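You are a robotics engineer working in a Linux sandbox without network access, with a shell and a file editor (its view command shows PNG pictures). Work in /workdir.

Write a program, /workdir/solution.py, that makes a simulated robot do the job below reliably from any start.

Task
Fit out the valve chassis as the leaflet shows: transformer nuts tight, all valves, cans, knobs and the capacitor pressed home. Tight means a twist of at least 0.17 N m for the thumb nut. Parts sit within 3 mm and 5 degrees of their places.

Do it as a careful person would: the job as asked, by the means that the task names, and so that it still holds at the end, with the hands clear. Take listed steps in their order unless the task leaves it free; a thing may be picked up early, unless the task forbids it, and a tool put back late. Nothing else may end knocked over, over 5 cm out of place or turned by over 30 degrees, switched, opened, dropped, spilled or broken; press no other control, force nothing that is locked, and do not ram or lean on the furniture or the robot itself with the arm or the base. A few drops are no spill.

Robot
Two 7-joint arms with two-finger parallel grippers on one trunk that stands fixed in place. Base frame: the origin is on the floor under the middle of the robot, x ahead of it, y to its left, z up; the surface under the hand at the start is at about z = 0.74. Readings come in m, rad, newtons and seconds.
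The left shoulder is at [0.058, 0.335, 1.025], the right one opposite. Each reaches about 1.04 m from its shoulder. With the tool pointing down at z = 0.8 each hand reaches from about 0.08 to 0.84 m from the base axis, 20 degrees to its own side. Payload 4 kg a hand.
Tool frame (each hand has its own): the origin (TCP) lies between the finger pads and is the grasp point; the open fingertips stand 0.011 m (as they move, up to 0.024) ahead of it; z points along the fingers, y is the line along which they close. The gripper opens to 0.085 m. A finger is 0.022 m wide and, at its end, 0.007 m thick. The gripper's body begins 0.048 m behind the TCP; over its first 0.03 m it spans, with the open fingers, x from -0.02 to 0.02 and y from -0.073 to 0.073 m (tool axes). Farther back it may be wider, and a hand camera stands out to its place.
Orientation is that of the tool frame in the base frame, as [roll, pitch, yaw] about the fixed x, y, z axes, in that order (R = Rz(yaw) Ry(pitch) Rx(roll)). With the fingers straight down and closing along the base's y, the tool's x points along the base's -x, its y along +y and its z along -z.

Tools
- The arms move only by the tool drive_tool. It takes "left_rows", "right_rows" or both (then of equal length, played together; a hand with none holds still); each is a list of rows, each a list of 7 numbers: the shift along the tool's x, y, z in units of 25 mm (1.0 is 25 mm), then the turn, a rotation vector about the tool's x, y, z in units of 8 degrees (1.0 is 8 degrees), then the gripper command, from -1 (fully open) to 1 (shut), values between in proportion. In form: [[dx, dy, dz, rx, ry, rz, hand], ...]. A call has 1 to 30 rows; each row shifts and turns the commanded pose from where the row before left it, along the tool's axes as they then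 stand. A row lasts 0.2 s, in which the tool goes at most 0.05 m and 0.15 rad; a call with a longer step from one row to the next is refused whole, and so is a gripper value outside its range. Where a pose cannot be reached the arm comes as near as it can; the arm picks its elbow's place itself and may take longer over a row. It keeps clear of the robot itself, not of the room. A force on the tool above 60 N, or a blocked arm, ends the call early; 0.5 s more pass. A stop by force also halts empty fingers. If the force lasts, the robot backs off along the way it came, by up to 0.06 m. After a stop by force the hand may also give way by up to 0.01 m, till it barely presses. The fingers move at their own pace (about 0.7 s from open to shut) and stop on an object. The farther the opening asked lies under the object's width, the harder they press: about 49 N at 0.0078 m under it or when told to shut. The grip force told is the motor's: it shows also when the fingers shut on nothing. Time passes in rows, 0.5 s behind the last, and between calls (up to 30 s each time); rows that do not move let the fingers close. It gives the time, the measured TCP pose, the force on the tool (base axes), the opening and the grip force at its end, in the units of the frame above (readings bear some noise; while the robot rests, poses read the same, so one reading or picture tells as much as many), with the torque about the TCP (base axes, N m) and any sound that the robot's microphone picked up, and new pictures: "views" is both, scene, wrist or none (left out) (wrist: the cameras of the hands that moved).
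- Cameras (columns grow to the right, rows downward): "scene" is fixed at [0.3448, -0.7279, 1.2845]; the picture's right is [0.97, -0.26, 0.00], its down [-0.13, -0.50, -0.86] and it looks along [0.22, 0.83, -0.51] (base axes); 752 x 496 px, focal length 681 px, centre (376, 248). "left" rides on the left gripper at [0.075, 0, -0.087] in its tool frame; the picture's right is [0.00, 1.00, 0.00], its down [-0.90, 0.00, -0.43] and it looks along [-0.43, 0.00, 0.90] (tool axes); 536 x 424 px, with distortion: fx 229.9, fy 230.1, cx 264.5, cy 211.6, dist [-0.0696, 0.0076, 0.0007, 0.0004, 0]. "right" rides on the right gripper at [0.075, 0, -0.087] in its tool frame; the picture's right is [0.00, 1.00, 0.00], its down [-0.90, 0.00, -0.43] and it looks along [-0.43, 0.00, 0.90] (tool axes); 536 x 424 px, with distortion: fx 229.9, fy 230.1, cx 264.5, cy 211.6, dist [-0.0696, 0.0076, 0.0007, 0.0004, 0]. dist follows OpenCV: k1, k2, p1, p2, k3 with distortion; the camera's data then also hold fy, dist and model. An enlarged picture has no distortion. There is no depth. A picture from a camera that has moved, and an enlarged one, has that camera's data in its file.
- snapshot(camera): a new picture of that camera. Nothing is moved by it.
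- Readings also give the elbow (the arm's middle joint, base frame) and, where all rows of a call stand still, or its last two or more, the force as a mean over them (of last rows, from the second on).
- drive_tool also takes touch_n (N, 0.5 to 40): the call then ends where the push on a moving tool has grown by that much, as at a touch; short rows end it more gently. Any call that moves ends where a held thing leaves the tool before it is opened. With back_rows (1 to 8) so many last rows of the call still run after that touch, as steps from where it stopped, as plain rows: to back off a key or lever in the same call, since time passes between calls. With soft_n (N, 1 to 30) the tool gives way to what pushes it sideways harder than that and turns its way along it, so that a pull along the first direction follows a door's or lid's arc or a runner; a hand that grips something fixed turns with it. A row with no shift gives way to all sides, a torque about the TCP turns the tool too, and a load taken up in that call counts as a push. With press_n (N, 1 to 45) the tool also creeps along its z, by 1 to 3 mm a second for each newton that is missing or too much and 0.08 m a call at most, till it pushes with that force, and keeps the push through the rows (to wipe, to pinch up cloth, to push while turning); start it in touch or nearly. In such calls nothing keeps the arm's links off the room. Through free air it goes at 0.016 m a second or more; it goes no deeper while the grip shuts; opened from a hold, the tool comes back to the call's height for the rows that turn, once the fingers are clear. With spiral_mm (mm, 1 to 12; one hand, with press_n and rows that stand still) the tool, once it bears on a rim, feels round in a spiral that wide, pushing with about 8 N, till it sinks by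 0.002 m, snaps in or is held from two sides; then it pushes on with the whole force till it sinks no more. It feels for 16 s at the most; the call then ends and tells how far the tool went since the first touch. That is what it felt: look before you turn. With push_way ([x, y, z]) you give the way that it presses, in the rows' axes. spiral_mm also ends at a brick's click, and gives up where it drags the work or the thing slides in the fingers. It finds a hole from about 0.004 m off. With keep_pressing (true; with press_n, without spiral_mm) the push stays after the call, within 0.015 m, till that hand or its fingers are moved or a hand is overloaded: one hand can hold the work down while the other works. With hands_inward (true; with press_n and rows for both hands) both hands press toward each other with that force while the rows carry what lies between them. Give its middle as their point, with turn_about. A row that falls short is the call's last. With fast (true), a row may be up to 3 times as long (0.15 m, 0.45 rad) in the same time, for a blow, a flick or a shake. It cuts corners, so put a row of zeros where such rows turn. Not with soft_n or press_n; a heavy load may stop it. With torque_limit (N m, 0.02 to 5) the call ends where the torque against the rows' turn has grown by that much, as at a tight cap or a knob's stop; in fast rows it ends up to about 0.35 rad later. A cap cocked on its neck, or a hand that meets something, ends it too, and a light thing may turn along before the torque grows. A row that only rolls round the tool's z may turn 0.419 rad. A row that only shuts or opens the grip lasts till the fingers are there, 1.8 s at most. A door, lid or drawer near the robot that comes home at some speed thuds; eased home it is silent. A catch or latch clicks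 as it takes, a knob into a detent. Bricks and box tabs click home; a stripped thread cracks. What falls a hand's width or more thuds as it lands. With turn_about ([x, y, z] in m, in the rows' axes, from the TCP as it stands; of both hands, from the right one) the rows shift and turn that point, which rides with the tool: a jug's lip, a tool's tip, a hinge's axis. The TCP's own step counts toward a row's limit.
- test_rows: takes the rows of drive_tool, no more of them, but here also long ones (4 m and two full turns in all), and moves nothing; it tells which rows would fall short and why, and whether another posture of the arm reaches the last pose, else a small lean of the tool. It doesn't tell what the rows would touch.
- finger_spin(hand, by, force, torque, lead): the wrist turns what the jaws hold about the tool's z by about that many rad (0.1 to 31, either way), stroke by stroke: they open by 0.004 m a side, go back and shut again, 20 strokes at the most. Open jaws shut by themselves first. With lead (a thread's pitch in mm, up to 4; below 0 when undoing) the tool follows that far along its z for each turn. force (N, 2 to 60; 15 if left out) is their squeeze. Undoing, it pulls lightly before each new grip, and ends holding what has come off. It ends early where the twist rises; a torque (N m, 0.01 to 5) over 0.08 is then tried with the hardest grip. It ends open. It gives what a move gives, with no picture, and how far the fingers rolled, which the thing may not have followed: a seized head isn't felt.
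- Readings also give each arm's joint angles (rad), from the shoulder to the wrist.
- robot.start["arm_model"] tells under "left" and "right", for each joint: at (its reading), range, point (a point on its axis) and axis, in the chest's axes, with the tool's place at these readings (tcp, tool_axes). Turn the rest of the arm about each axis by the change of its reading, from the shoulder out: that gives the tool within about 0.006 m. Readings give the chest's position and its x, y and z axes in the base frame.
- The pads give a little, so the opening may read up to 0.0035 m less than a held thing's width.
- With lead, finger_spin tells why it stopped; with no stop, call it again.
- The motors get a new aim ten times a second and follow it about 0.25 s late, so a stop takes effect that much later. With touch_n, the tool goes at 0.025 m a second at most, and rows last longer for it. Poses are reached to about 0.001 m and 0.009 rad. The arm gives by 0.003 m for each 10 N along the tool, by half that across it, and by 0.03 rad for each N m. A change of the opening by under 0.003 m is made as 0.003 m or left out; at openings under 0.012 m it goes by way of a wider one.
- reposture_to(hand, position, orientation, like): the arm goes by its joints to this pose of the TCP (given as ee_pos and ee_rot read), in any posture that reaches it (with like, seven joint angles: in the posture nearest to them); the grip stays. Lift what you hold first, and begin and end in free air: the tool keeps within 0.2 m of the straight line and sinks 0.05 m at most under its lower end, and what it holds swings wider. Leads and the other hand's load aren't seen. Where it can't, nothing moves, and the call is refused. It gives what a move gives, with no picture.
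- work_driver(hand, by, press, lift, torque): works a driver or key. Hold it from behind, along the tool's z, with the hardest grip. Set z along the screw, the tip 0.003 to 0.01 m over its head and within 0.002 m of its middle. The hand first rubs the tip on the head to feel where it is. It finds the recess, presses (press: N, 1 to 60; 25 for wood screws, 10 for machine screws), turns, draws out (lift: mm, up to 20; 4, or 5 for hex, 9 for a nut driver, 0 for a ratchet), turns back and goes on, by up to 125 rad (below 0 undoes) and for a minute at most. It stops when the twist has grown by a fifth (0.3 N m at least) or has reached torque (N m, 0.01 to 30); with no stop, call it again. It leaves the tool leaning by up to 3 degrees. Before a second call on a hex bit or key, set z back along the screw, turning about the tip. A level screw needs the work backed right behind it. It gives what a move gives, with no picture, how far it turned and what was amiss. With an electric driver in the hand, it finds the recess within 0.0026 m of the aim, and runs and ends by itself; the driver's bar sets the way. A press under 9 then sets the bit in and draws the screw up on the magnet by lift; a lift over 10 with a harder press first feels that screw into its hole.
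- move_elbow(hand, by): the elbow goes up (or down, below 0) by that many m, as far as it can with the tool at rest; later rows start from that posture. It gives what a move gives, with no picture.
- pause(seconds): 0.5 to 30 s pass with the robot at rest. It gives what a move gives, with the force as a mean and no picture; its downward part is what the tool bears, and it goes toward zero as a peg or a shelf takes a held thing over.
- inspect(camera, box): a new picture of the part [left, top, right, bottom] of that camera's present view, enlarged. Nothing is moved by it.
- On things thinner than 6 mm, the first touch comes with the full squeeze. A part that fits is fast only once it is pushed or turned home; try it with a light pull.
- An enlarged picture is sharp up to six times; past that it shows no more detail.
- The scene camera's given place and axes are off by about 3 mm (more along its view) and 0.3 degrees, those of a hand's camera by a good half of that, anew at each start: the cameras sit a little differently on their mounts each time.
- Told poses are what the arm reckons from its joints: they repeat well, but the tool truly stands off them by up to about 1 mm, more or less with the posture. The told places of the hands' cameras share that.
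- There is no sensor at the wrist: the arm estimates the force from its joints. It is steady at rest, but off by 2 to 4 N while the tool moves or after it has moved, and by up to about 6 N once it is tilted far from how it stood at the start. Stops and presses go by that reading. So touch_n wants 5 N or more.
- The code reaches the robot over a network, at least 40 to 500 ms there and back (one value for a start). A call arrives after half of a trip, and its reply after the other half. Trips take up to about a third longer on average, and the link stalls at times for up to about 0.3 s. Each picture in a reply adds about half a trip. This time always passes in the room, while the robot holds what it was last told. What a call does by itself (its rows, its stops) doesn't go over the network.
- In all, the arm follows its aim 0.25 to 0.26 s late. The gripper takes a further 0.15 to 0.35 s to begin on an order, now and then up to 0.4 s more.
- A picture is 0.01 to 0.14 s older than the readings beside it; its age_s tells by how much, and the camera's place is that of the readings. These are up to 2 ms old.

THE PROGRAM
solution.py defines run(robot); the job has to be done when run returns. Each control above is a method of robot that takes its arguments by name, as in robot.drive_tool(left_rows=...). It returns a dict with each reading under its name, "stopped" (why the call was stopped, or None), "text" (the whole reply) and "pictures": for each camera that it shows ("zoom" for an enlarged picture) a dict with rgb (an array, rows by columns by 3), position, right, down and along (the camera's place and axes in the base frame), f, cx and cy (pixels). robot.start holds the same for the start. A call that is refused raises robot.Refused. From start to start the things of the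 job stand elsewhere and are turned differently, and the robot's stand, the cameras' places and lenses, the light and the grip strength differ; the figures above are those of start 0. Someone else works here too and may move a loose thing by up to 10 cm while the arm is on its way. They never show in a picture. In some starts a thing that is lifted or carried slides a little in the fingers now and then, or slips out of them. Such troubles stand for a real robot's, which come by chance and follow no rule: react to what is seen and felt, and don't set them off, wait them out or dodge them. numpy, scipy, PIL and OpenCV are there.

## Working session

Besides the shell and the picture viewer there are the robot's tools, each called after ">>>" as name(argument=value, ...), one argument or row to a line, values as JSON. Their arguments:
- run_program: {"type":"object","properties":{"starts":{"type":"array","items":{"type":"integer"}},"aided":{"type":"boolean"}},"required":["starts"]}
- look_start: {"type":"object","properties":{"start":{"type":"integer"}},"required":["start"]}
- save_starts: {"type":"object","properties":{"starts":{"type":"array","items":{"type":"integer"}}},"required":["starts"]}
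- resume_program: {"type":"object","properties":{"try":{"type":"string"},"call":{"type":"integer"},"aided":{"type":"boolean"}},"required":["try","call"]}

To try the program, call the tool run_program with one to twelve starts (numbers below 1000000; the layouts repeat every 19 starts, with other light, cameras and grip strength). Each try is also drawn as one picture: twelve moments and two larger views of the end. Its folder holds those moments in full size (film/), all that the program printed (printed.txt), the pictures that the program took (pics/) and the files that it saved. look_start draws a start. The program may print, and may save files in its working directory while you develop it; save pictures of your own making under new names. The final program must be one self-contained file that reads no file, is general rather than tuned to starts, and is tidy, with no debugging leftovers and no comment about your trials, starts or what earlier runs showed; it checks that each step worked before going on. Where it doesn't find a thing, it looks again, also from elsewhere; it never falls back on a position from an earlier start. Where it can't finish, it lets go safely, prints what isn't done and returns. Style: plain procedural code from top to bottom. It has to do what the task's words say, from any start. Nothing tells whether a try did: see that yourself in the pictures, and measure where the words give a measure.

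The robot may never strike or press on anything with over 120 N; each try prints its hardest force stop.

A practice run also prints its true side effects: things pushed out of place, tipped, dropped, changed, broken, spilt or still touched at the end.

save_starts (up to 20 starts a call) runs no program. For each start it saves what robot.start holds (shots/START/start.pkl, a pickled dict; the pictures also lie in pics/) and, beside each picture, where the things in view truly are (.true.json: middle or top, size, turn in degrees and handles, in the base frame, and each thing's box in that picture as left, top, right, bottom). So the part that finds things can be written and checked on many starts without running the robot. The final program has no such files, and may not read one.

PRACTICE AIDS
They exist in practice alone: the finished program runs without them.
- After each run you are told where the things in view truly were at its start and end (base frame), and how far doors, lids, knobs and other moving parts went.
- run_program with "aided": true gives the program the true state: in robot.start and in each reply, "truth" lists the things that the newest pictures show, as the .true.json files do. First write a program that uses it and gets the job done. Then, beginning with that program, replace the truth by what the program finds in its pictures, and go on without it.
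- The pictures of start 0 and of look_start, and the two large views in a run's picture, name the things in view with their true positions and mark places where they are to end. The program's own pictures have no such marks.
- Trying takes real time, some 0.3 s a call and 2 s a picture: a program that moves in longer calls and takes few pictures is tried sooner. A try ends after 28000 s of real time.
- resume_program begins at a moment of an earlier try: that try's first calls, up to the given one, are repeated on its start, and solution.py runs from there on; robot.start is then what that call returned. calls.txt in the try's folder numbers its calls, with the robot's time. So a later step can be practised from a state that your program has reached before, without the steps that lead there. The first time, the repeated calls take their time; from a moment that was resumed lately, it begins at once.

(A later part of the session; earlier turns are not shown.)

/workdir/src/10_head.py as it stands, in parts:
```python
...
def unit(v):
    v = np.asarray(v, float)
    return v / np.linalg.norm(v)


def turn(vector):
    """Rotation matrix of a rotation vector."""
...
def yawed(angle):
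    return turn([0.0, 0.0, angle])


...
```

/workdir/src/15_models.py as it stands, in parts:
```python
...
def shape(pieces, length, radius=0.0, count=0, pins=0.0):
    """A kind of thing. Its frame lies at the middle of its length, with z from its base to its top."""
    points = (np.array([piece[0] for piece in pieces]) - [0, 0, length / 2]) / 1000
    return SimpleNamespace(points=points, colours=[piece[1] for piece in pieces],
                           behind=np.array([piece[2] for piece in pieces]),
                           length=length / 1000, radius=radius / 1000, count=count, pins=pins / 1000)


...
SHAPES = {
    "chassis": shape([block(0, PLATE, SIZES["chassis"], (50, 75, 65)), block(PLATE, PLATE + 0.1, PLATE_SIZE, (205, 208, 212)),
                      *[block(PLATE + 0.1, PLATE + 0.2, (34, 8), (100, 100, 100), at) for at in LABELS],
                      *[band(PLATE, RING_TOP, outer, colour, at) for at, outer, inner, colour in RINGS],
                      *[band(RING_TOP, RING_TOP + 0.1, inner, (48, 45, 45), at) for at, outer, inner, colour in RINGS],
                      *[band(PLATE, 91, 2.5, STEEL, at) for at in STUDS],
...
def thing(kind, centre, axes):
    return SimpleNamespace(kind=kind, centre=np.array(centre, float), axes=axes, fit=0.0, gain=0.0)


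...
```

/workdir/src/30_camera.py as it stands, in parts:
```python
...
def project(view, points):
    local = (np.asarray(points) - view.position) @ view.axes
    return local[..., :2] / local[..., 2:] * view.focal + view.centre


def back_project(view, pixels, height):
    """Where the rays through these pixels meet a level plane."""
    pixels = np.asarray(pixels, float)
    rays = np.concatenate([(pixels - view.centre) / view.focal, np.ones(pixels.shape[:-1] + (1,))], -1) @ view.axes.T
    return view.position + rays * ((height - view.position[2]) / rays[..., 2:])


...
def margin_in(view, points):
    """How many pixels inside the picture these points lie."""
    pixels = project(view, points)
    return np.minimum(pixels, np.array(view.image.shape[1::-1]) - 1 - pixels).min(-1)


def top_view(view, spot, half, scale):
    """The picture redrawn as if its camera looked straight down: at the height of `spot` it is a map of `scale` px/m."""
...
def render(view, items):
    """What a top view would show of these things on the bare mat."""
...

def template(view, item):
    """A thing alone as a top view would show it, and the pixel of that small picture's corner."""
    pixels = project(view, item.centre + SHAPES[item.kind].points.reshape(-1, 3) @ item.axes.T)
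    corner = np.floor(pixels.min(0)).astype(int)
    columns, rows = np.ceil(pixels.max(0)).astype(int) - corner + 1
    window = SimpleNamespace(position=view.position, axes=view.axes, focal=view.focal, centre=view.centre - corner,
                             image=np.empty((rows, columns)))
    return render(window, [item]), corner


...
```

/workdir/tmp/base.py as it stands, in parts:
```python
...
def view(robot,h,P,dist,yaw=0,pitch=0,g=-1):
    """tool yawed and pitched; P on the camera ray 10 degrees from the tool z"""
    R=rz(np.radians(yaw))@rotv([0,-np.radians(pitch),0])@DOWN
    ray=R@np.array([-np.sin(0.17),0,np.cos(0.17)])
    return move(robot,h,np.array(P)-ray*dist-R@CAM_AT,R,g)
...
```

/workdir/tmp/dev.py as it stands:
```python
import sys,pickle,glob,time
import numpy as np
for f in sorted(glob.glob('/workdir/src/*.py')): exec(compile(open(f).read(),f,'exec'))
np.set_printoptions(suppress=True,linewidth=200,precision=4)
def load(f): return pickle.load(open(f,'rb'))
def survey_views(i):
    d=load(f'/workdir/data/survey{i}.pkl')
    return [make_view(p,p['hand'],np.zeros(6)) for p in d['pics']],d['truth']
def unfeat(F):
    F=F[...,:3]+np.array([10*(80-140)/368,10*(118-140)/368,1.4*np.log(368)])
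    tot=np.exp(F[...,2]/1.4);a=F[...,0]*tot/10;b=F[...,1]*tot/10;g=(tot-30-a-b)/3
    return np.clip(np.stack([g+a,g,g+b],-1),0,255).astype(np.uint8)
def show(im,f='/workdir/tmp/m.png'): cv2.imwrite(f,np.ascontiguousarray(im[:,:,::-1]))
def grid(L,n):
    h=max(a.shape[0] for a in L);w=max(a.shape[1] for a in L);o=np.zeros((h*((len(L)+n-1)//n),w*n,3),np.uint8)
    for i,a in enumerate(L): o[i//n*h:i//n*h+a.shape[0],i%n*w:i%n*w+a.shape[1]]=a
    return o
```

View /workdir/tmp/m.png

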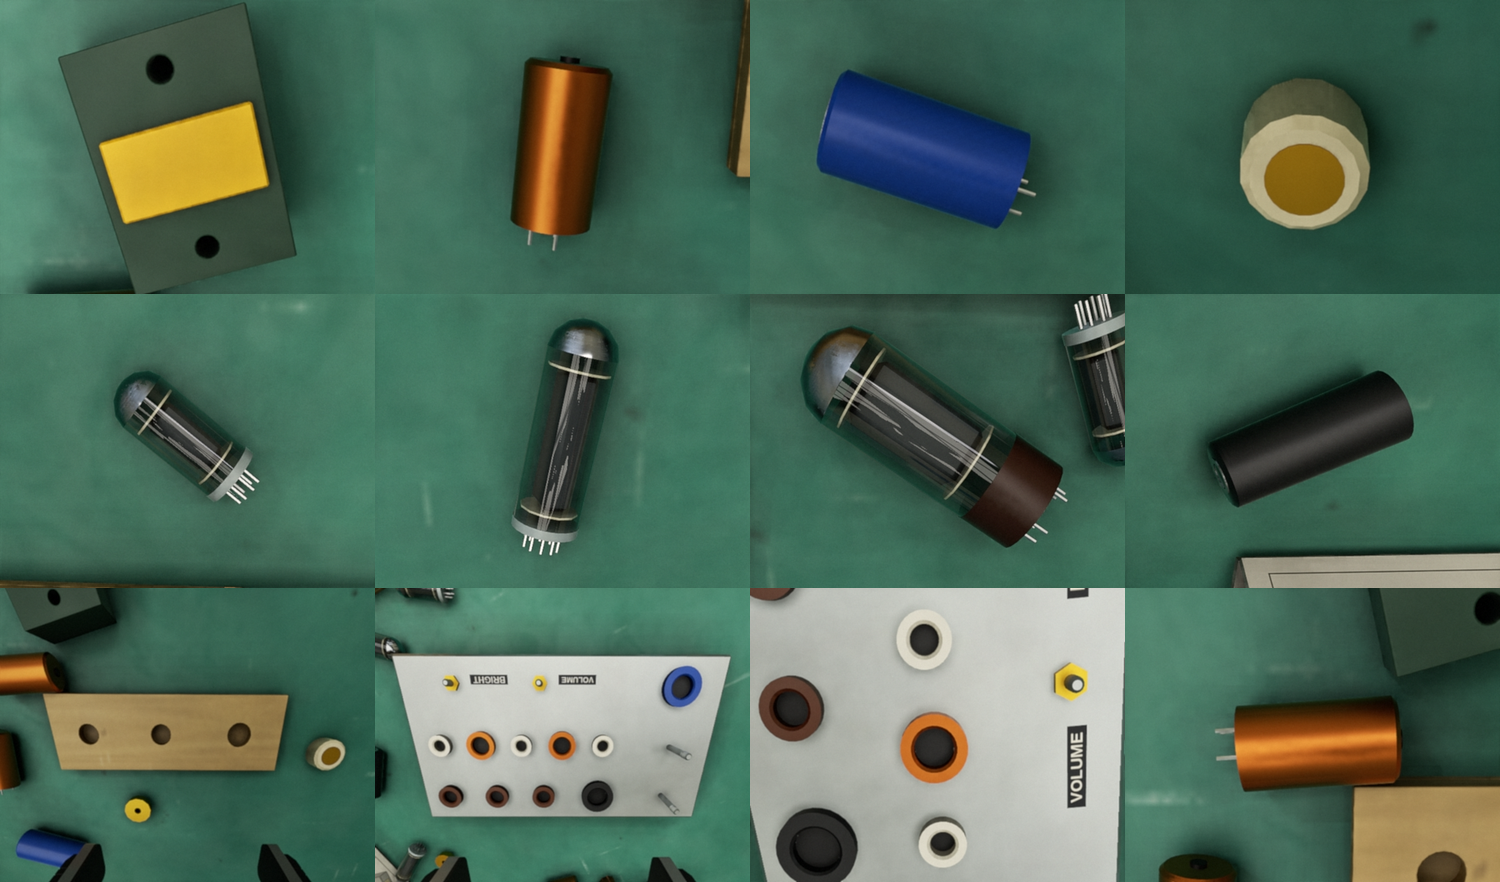

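```bash
cd /workdir && python3 - <<'E'
p='/workdir/src/30_camera.py';s=open(p).read()
i=s.index('def template(')
s=s[:i]+'''def template(top, item, border):
    """A thing alone as a top view would show it, and the pixel of that small picture's corner."""
    pixels = project(top, item.centre + SHAPES[item.kind].points.reshape(-1, 3) @ item.axes.T)
    corner = np.floor(pixels.min(0)).astype(int) - border
    columns, rows = np.ceil(pixels.max(0)).astype(int) - corner + 1 + border
    window = SimpleNamespace(position=top.position, axes=top.axes, focal=top.focal, centre=top.centre - corner,
                             image=np.empty((rows, columns)))
    return render(window, [item]), corner


def set_background(top, items):
    """Prepare a top view for matching, given the things already known to be there."""
    top.known = render(top, items)[..., :3]
    image = np.where(top.seen[..., None], top.image, top.known)
    top.rest = np.minimum(((image - top.known) ** 2).sum(-1), 30)
    top.stack = np.dstack([2 * image, top.rest - (image ** 2).sum(-1)])
    return top


def peak(scores):
    """Column and row of the best score, and the fraction of a pixel by which the true peak lies off them."""
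    y, x = np.add(np.unravel_index(scores[1:-1, 1:-1].argmax(), np.subtract(scores.shape, 2)), 1)
    lines = scores[y, x - 1:x + 2], scores[y - 1:y + 2, x]
    return x, y, np.array([np.clip((a - c) / min(2 * (a - 2 * b + c), -1e-6), -0.5, 0.5) for a, b, c in lines])


def match(top, item, reach):
    """Slide a thing by up to `reach` to where it and a clean margin round it explain a top view best.

    Its fit is 1 at best, and 0 where it explains nothing."""
    scale = top.focal / (top.position[2] - item.centre[2])
    border, span = int(round(0.004 * scale)), int(np.ceil(reach * scale))
    picture, corner = template(top, item, border)
    rows, columns = picture.shape[:2]
    low = np.maximum(corner - span, 0)
    window = np.s_[low[1]:max(corner[1] + rows + span, 0), low[0]:max(corner[0] + columns + span, 0)]
    found = thing(item.kind, item.centre, item.axes)
    if min(np.subtract(top.rest[window].shape, (rows, columns))) < 2:
        return found
    surround = cv2.dilate(picture[..., 3], cv2.getStructuringElement(cv2.MORPH_ELLIPSE, (2 * border + 1,) * 2))
    scores = cv2.matchTemplate(top.stack[window], picture, cv2.TM_CCORR) - cv2.matchTemplate(top.rest[window], surround, cv2.TM_CCORR)
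    x, y, fraction = peak(scores)
    left, upper = low + (x, y)
    contrast = picture[..., :3] - top.known[upper:upper + rows, left:left + columns] * picture[..., 3:]
    own = ((picture[..., :3] ** 2).sum(-1) / np.maximum(picture[..., 3], 0.25)).sum()
    found.centre = back_project(top, project(top, item.centre) + low + (x, y) + fraction - corner, item.centre[2])
    found.fit = float(1 - (own - scores[y, x]) / ((contrast ** 2).sum() + 1e-6))
    return found

'''
open(p,'w').write(s)
p='/workdir/src/15_models.py';s=open(p).read()
s=s.replace("fit=0.0, gain=0.0)","fit=-1.0)");open(p,'w').write(s)
E
cat > tmp/align.py <<'E'
exec(open('/workdir/tmp/dev.py').read())
NAME={'mains transformer':'transformer','copper coil can':'coil can','smoothing capacitor':'capacitor','control knob':'knob','valve chassis':'chassis'}
lie=lambda a:yawed(a)@turn([0,np.pi/2,0])
def truth_items(T):
    out=[]
    for t in T:
        k=NAME.get(t['name'],t['name'])
        if k not in SHAPES: continue
        c=np.array(t['centre']);y=np.radians(t['yaw']);m=SHAPES[k]
        if k=='chassis': c[2]=.74;out.append([thing(k,c,yawed(y))])
        elif t['tilt']<20: out.append([thing(k,c,yawed(y))])
        elif t['tilt']>160: out.append([thing(k,c,turn([np.pi,0,0]))])
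        else: c[2]=.74+m.radius;out.append([thing(k,c,lie(y+j*np.pi/2)) for j in range(4)])
    return out
if __name__=='__main__':
  res={}
  for i in range(19):
    V,T=survey_views(i);R=[]
    for alts in truth_items(T)[1:]:
        c=alts[0].centre;vs=sorted([v for v in V if margin_in(v,c)>60],key=lambda v:np.linalg.norm(v.position-c))[:3]
        tops=[set_background(top_view(v,c,.08,1200),[]) for v in vs]
        ms=[[match(t,a,.006) for t in tops] for a in alts];f=[np.mean([m.fit for m in M]) for M in ms];j=int(np.argmax(f))
        R.append((alts[j],ms[j],tops,j,f))
        print(i,alts[0].kind,j,np.round(f,2),len(vs))
    res[i]=R
  pickle.dump(res,open('/workdir/tmp/aligned.pkl','wb'))
E
python3 tmp/align.py > tmp/align.txt; awk '{$1="";print}' tmp/align.txt | sed 's/\[.*//' | sort | uniq -c; grep -E "^(2|14) " tmp/align.txt
```

```text
      1  capacitor 0 
     17  capacitor 2 
      1  capacitor 3 
     18  coil can 0 
     19  coil can 2 
      1  coil can 3 
     19  knob 0 
     16  large valve 1 
      3  large valve 3 
     27  screening can 0 
     30  screening can 2 
     56  small valve 1 
      1  small valve 3 
      1  tall valve 0 
     53  tall valve 1 
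      3  tall valve 3 
     19  transformer 0 
2 transformer 0 [0.83] 3
2 small valve 1 [0.06 0.59 0.04 0.42] 1
2 small valve 1 [-0.15  0.36 -0.15  0.12] 2
2 small valve 1 [ 0.02  0.54 -0.    0.34] 2
2 tall valve 1 [0.06 0.55 0.05 0.4 ] 1
2 tall valve 1 [-0.06  0.49 -0.07  0.39] 2
2 tall valve 1 [-0.03  0.51 -0.03  0.37] 2
2 large valve 1 [0.06 0.63 0.06 0.31] 2
2 coil can 2 [0.79 0.34 0.79 0.34] 3
2 coil can 0 [0.85 0.34 0.85 0.34] 1
2 capacitor 2 [0.89 0.38 0.89 0.38] 1
2 screening can 2 [0.67 0.27 0.69 0.27] 2
2 screening can 0 [0.65 0.28 0.6  0.28] 2
2 screening can 0 [0.65 0.21 0.65 0.23] 1
2 knob 0 [0.88] 2
14 transformer 0 [0.84] 2
14 small valve 1 [0.07 0.6  0.07 0.47] 2
14 small valve 1 [-0.03  0.52 -0.02  0.33] 2
14 small valve 1 [0.15 0.47 0.15 0.33] 2
14 tall valve 1 [-0.04  0.5  -0.03  0.35] 2
14 tall valve 1 [-0.01  0.5  -0.02  0.38] 3
14 tall valve 1 [0.1  0.63 0.08 0.49] 2
14 large valve 1 [0.01 0.57 0.03 0.14] 2
14 coil can 0 [0.81 0.35 0.81 0.35] 3
14 coil can 2 [0.84 0.35 0.84 0.36] 2
14 capacitor 2 [0.85 0.36 0.86 0.37] 1
14 screening can 2 [0.65 0.24 0.66 0.24] 1
14 screening can 0 [0.35] 2
14 screening can 0 [0.72 0.3  0.71 0.32] 1
14 knob 0 [0.88] 2
```

```bash
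cd /workdir && grep -E "valve 3|can 3|itor [03]|valve 0" tmp/align.txt; cat > tmp/q.py <<'E'
exec(open('/workdir/tmp/dev.py').read())
res=load('/workdir/tmp/aligned.pkl')
L=[]
for kinds in (('coil can',),('capacitor',),('large valve',),('screening can',)):
  for i in range(19):
    for it,ms,tops,j,f in res[i]:
        if it.kind not in kinds or abs(it.axes[2,2])>.5: continue
        t=tops[0];m=ms[0];a=it.axes[:,2];b=np.cross(UP,a)
        U,W=np.meshgrid(np.arange(-.052,.052,.0007),np.arange(-.02,.02,.0007))
        uv=project(t,m.centre+U[...,None]*a+W[...,None]*b).astype(np.float32)
        im=unfeat(cv2.remap(t.image,uv[...,0],uv[...,1],cv2.INTER_LINEAR)).copy();cv2.putText(im,f'{i}:{j}',(0,10),0,.35,(255,255,255));L.append(im)
show(grid(L,10))
E
python3 tmp/q.py
```

```text
0 large valve 3 [0.15 0.38 0.04 0.68] 2
0 coil can 3 [0.41 0.81 0.45 0.82] 2
3 small valve 3 [0.02 0.39 0.04 0.51] 1
3 capacitor 3 [0.41 0.86 0.4  0.86] 1
5 tall valve 3 [0.03 0.59 0.02 0.68] 1
5 large valve 3 [ 0.06  0.31 -0.02  0.63] 2
8 tall valve 3 [0.03 0.56 0.03 0.65] 1
9 large valve 3 [0.05 0.28 0.09 0.53] 3
11 tall valve 3 [-0.06  0.52 -0.    0.62] 1
15 capacitor 0 [0.87 0.43 0.86 0.41] 2
18 tall valve 0 [-1.68] 3
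```

View /workdir/tmp/m.png

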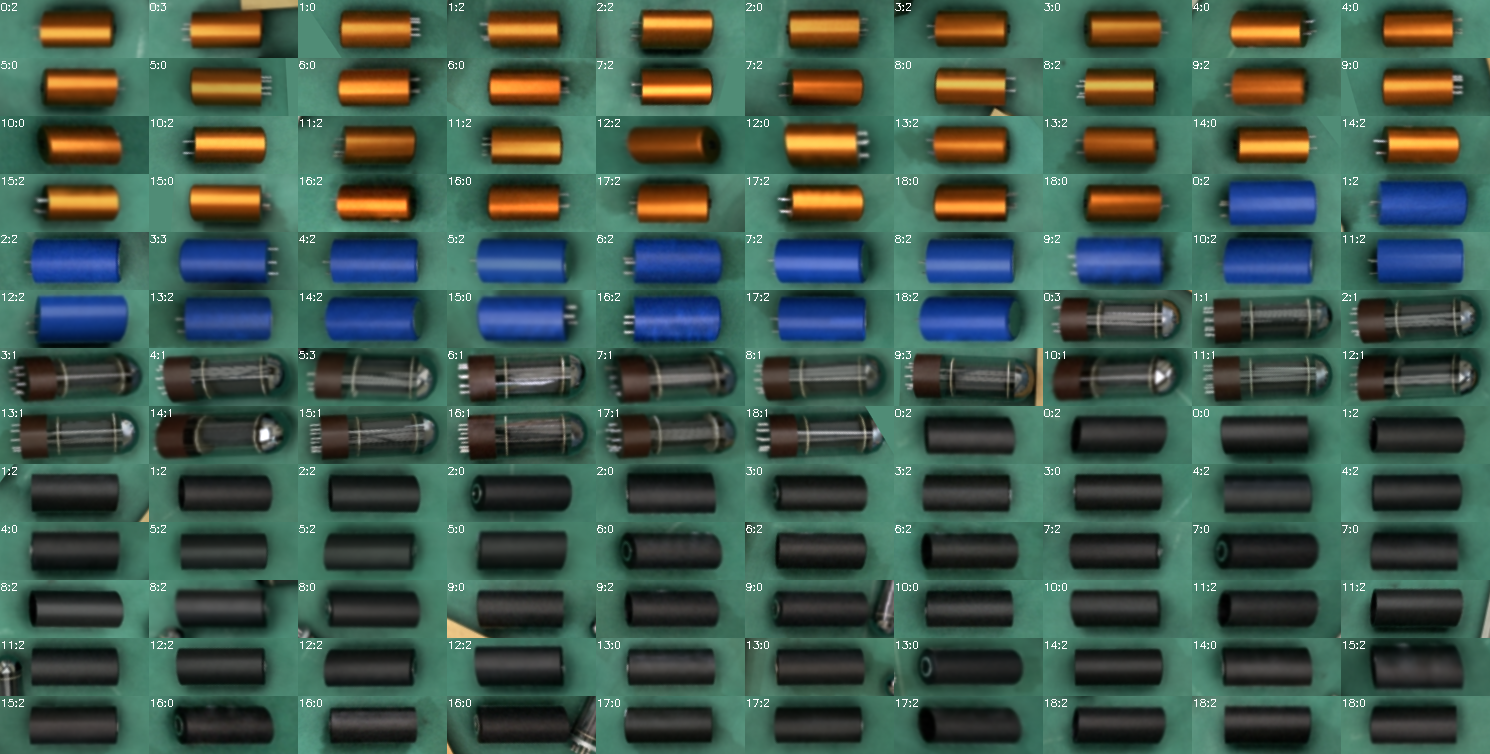

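```bash
cd /workdir && cat > tmp/mktruth.py <<'E'
exec(open('/workdir/tmp/align.py').read().split("if __name__")[0])
res=load('/workdir/tmp/aligned.pkl');out={}
for i in range(19):
    V,T=survey_views(i);A=truth_items(T);items=[A[0][0]]
    for alts,(it,ms,tops,j,f) in zip(A[1:],res[i]):
        if len(alts)==4 and 'valve' not in it.kind: j={0:2,2:2,3:3 if it.kind=='coil can' else 1}[j]
        items.append(alts[j])
    out[i]=items
pickle.dump(out,open('/workdir/tmp/truthitems.pkl','wb'))
E
python3 tmp/mktruth.py; cat > tmp/q.py <<'E'
exec(open('/workdir/tmp/dev.py').read())
TI=load('/workdir/tmp/truthitems.pkl')
rows={}
for i in range(19):
    V,T=survey_views(i)
    for it in TI[i]:
        if it.kind not in ('coil can','capacitor','screening can') or abs(it.axes[2,2])>.5: continue
        M=SHAPES[it.kind]
        for v in V:
            if margin_in(v,it.centre)<55: continue
            t=set_background(top_view(v,it.centre,.08,1200),[]);m=match(t,it,.006)
            for end in (-1,1):
                a=it.axes[:,2]*end;b=np.cross(UP,a);body=m.centre+it.axes[:,2]*(0.0025 if M.pins else 0);half=M.length/2-(.004 if M.pins else 0)
                e=body+a*half;ang=np.degrees(np.arcsin(unit(v.position-e)@a))
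                if ang<4: continue
                U,W=np.meshgrid(np.arange(-.012,.016,.0004),np.arange(-.016,.016,.0004))
                uv=project(t,e+U[...,None]*a+W[...,None]*b).astype(np.float32)
                rows.setdefault((it.kind,end),[]).append((ang,unfeat(cv2.remap(t.image,uv[...,0],uv[...,1],cv2.INTER_LINEAR))))
L=[]
for k in sorted(rows):
    R=sorted(rows[k],key=lambda r:r[0]);print(k,len(R))
    for j in np.linspace(0,len(R)-1,21).astype(int):
        im=R[j][1].copy();cv2.putText(im,'%d'%R[j][0],(45,10),0,.35,(255,255,255));L.append(im)
show(grid(L,21))
E
python3 tmp/q.py
```

```text
('capacitor', -1) 7
('capacitor', 1) 18
('coil can', -1) 33
('coil can', 1) 32
('screening can', -1) 37
('screening can', 1) 40
```

View /workdir/tmp/m.png

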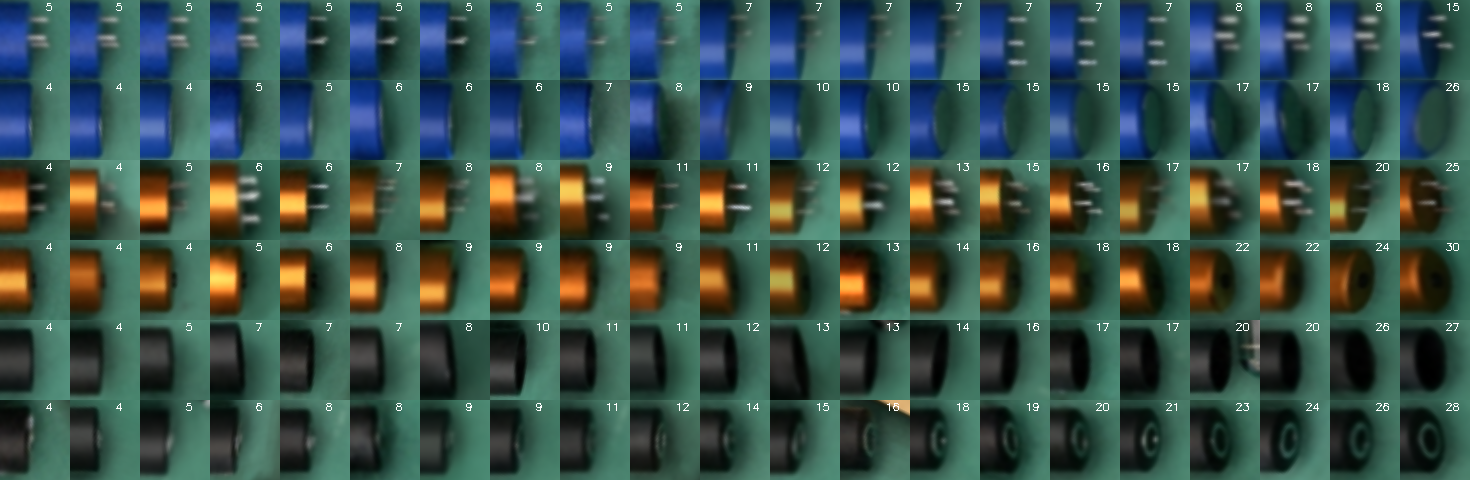

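```bash
cd /workdir && cat > tmp/q.py <<'E'
exec(open('/workdir/tmp/dev.py').read())
TI=load('/workdir/tmp/truthitems.pkl')
def flipped(p): return thing(p.kind,p.centre,p.axes@turn([np.pi,0,0]))
def marks(view,part):
    model=SHAPES[part.kind];axis=part.axes[:,2];across=unit(np.cross(UP,axis))
    end,depths=(-1,np.linspace(.001,.005,9)) if model.pins else (1,np.linspace(-.0005,.001,4))
    tip=part.centre+axis*end*model.length/2
    pts=tip-depths[:,None,None]*axis*end+np.linspace(-.012,.012,61)[:,None]*across
    uv=project(view,pts).astype(np.float32)
    b=cv2.remap(view.image[...,2],uv[...,0],uv[...,1],cv2.INTER_LINEAR).mean(0)
    th=b-cv2.morphologyEx(b[None],cv2.MORPH_OPEN,np.ones((1,13)))[0]
    return th[7:-7].max(),np.degrees(np.arcsin(unit(view.position-tip)@axis*end))
rows={}
for i in range(19):
    V,T=survey_views(i)
    for it in TI[i]:
        if it.kind not in ('coil can','capacitor','screening can','small valve','tall valve','large valve') or abs(it.axes[2,2])>.5: continue
        for v in V:
            if margin_in(v,it.centre)<55: continue
            t=set_background(top_view(v,it.centre,.08,1200),[])
            for ok,h in ((1,it),(0,flipped(it))):
                m=match(t,h,.01);s,a=marks(v,m)
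                if a>(10 if 'screen' in it.kind else -3): rows.setdefault((it.kind,ok),[]).append(s)
for k in sorted(rows): print(k,len(rows[k]),np.round(np.percentile(rows[k],[0,5,10,25,50,75,90,95,100]),2))
E
python3 tmp/q.py
```

```text
('capacitor', 0) 21 [0.   0.   0.   0.   0.02 0.03 0.05 0.05 0.08]
('capacitor', 1) 10 [0.54 0.6  0.67 0.78 1.15 1.3  1.74 1.9  2.07]
('coil can', 0) 44 [0.   0.   0.   0.   0.01 0.03 0.06 0.07 0.11]
('coil can', 1) 43 [0.45 0.51 0.56 0.69 1.04 1.38 1.63 1.78 2.02]
('large valve', 0) 20 [0.07 0.12 0.15 0.23 0.32 0.45 0.63 0.63 0.64]
('large valve', 1) 15 [0.57 0.61 0.67 0.75 0.93 1.24 1.51 1.62 1.78]
('screening can', 0) 24 [0.   0.04 0.07 0.1  0.14 0.18 0.26 0.28 0.3 ]
('screening can', 1) 26 [0.11 0.16 0.22 0.4  0.7  1.28 1.42 1.48 1.59]
('small valve', 0) 85 [0.01 0.14 0.23 0.33 0.49 0.62 0.75 0.81 0.9 ]
('small valve', 1) 45 [0.01 0.09 0.31 0.59 0.77 0.94 1.11 1.13 1.25]
('tall valve', 0) 53 [0.   0.04 0.11 0.3  0.47 0.66 0.78 0.85 0.95]
('tall valve', 1) 57 [0.22 0.43 0.54 0.69 0.85 1.05 1.35 1.49 1.6 ]
```

```bash
cd /workdir && cat > tmp/colours.py <<'E'
exec(open('/workdir/tmp/dev.py').read())
TI=load('/workdir/tmp/truthitems.pkl')
acc={};avg={}
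for i in range(19):
    V,T=survey_views(i)
    for it in TI[i]:
        M=SHAPES[it.kind];n=len(M.colours)
        if it.centre[2]>.78: continue
        for v in V:
            if margin_in(v,it.centre)<55: continue
            t=set_background(top_view(v,it.centre+(UP*.045 if it.kind=='chassis' else 0),.2 if it.kind=='chassis' else .07,1200),[]);m=match(t,it,.006)
            if m.fit<.2: continue
            keep=M.colours;W=[]
            for g in range(0,n,3):
                M.colours=[[float(j==g),float(j==g+1),float(j==g+2),1.] for j in range(n)];W.append(render(t,[m])[...,:3])
            M.colours=keep;W=np.dstack(W)[...,:n];ok=t.seen&(W.sum(-1)>.01);W=W[ok];a=acc.setdefault(it.kind,[0,0]);a[0]+=W.T@W;a[1]+=W.T@t.image[ok]
            if abs(it.axes[2,2])<.5 and np.hypot(*(v.position-m.centre)[:2])<.08:
                a=it.axes[:,2];b=np.cross(UP,a);U,Wv=np.meshgrid(np.arange(-.052,.052,.0003),np.arange(-.02,.02,.0003))
                uv=project(t,m.centre+U[...,None]*a+Wv[...,None]*b).astype(np.float32)
                avg.setdefault(it.kind,[]).append(np.hstack([cv2.remap(x,uv[...,0],uv[...,1],cv2.INTER_LINEAR) for x in (t.image,render(t,[m])[...,:3])]))
for k,(A,b) in acc.items():
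    old=np.array(SHAPES[k].colours)[:,:3];F=np.linalg.solve(A+np.eye(len(A))*3,b+3*old)
    print(k,[(tuple(unfeat(f).tolist()),int(w)) for f,w in zip(F,np.diag(A))])
show(grid([unfeat(np.mean(a,0)) for a in avg.values()],2))
E
python3 tmp/colours.py
```

```text
chassis [((43, 68, 56), 77088), ((196, 198, 194), 2144492), ((115, 116, 113), 17807), ((125, 126, 122), 16130), ((63, 88, 156), 22582), ((55, 55, 53), 39068), ((93, 66, 54), 23762), ((96, 67, 55), 18818), ((95, 67, 55), 17197), ((184, 182, 173), 19763), ((186, 183, 174), 23249), ((189, 186, 177), 15217), ((184, 112, 54), 29873), ((183, 113, 56), 23066), ((33, 38, 56), 14540), ((31, 30, 29), 25667), ((37, 25, 21), 14311), ((39, 27, 23), 11565), ((39, 27, 23), 10364), ((49, 47, 42), 5946), ((47, 45, 39), 7131), ((48, 46, 41), 4688), ((53, 34, 23), 22233), ((55, 36, 25), 16547), ((115, 119, 115), 5430), ((116, 120, 116), 5818), ((180, 151, 72), 6068), ((181, 154, 74), 4436), ((137, 123, 79), 3853), ((139, 125, 81), 2608)]
transformer [((12, 27, 18), 46385), ((52, 72, 55), 143632), ((212, 178, 47), 63908), ((12, 14, 12), 0), ((12, 14, 12), 0), ((10, 16, 11), 2717), ((10, 16, 11), 2706)]
small valve [((31, 58, 47), 25655), ((26, 53, 43), 7227), ((101, 122, 112), 10889), ((111, 129, 122), 17291), ((69, 76, 69), 9293), ((76, 85, 72), 4713), ((57, 65, 59), 56481), ((74, 84, 72), 4511), ((70, 75, 65), 3505), ((63, 74, 67), 20033)]
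tall valve [((32, 60, 48), 52792), ((27, 54, 44), 8787), ((90, 108, 99), 13764), ((104, 122, 114), 20657), ((73, 78, 71), 11571), ((75, 83, 71), 5783), ((57, 64, 59), 124495), ((69, 79, 67), 5703), ((75, 79, 68), 927), ((59, 69, 63), 24146)]
large valve [((31, 59, 47), 23244), ((30, 60, 49), 5393), ((72, 95, 85), 6056), ((48, 41, 32), 42528), ((44, 49, 42), 7984), ((72, 81, 68), 3398), ((60, 67, 61), 53095), ((57, 66, 55), 2372), ((66, 72, 70), 0), ((56, 71, 64), 16514)]
coil can [((57, 75, 61), 10045), ((105, 66, 23), 187598), ((20, 22, 10), 1005)]
capacitor [((51, 81, 78), 3558), ((29, 63, 130), 103293), ((27, 59, 54), 3500)]
screening can [((7, 11, 9), 5676), ((31, 37, 35), 266472), ((49, 69, 61), 3224), ((30, 44, 37), 1368)]
knob [((60, 60, 50), 0), ((107, 115, 86), 8126), ((228, 223, 189), 13745), ((222, 185, 61), 11451)]
```

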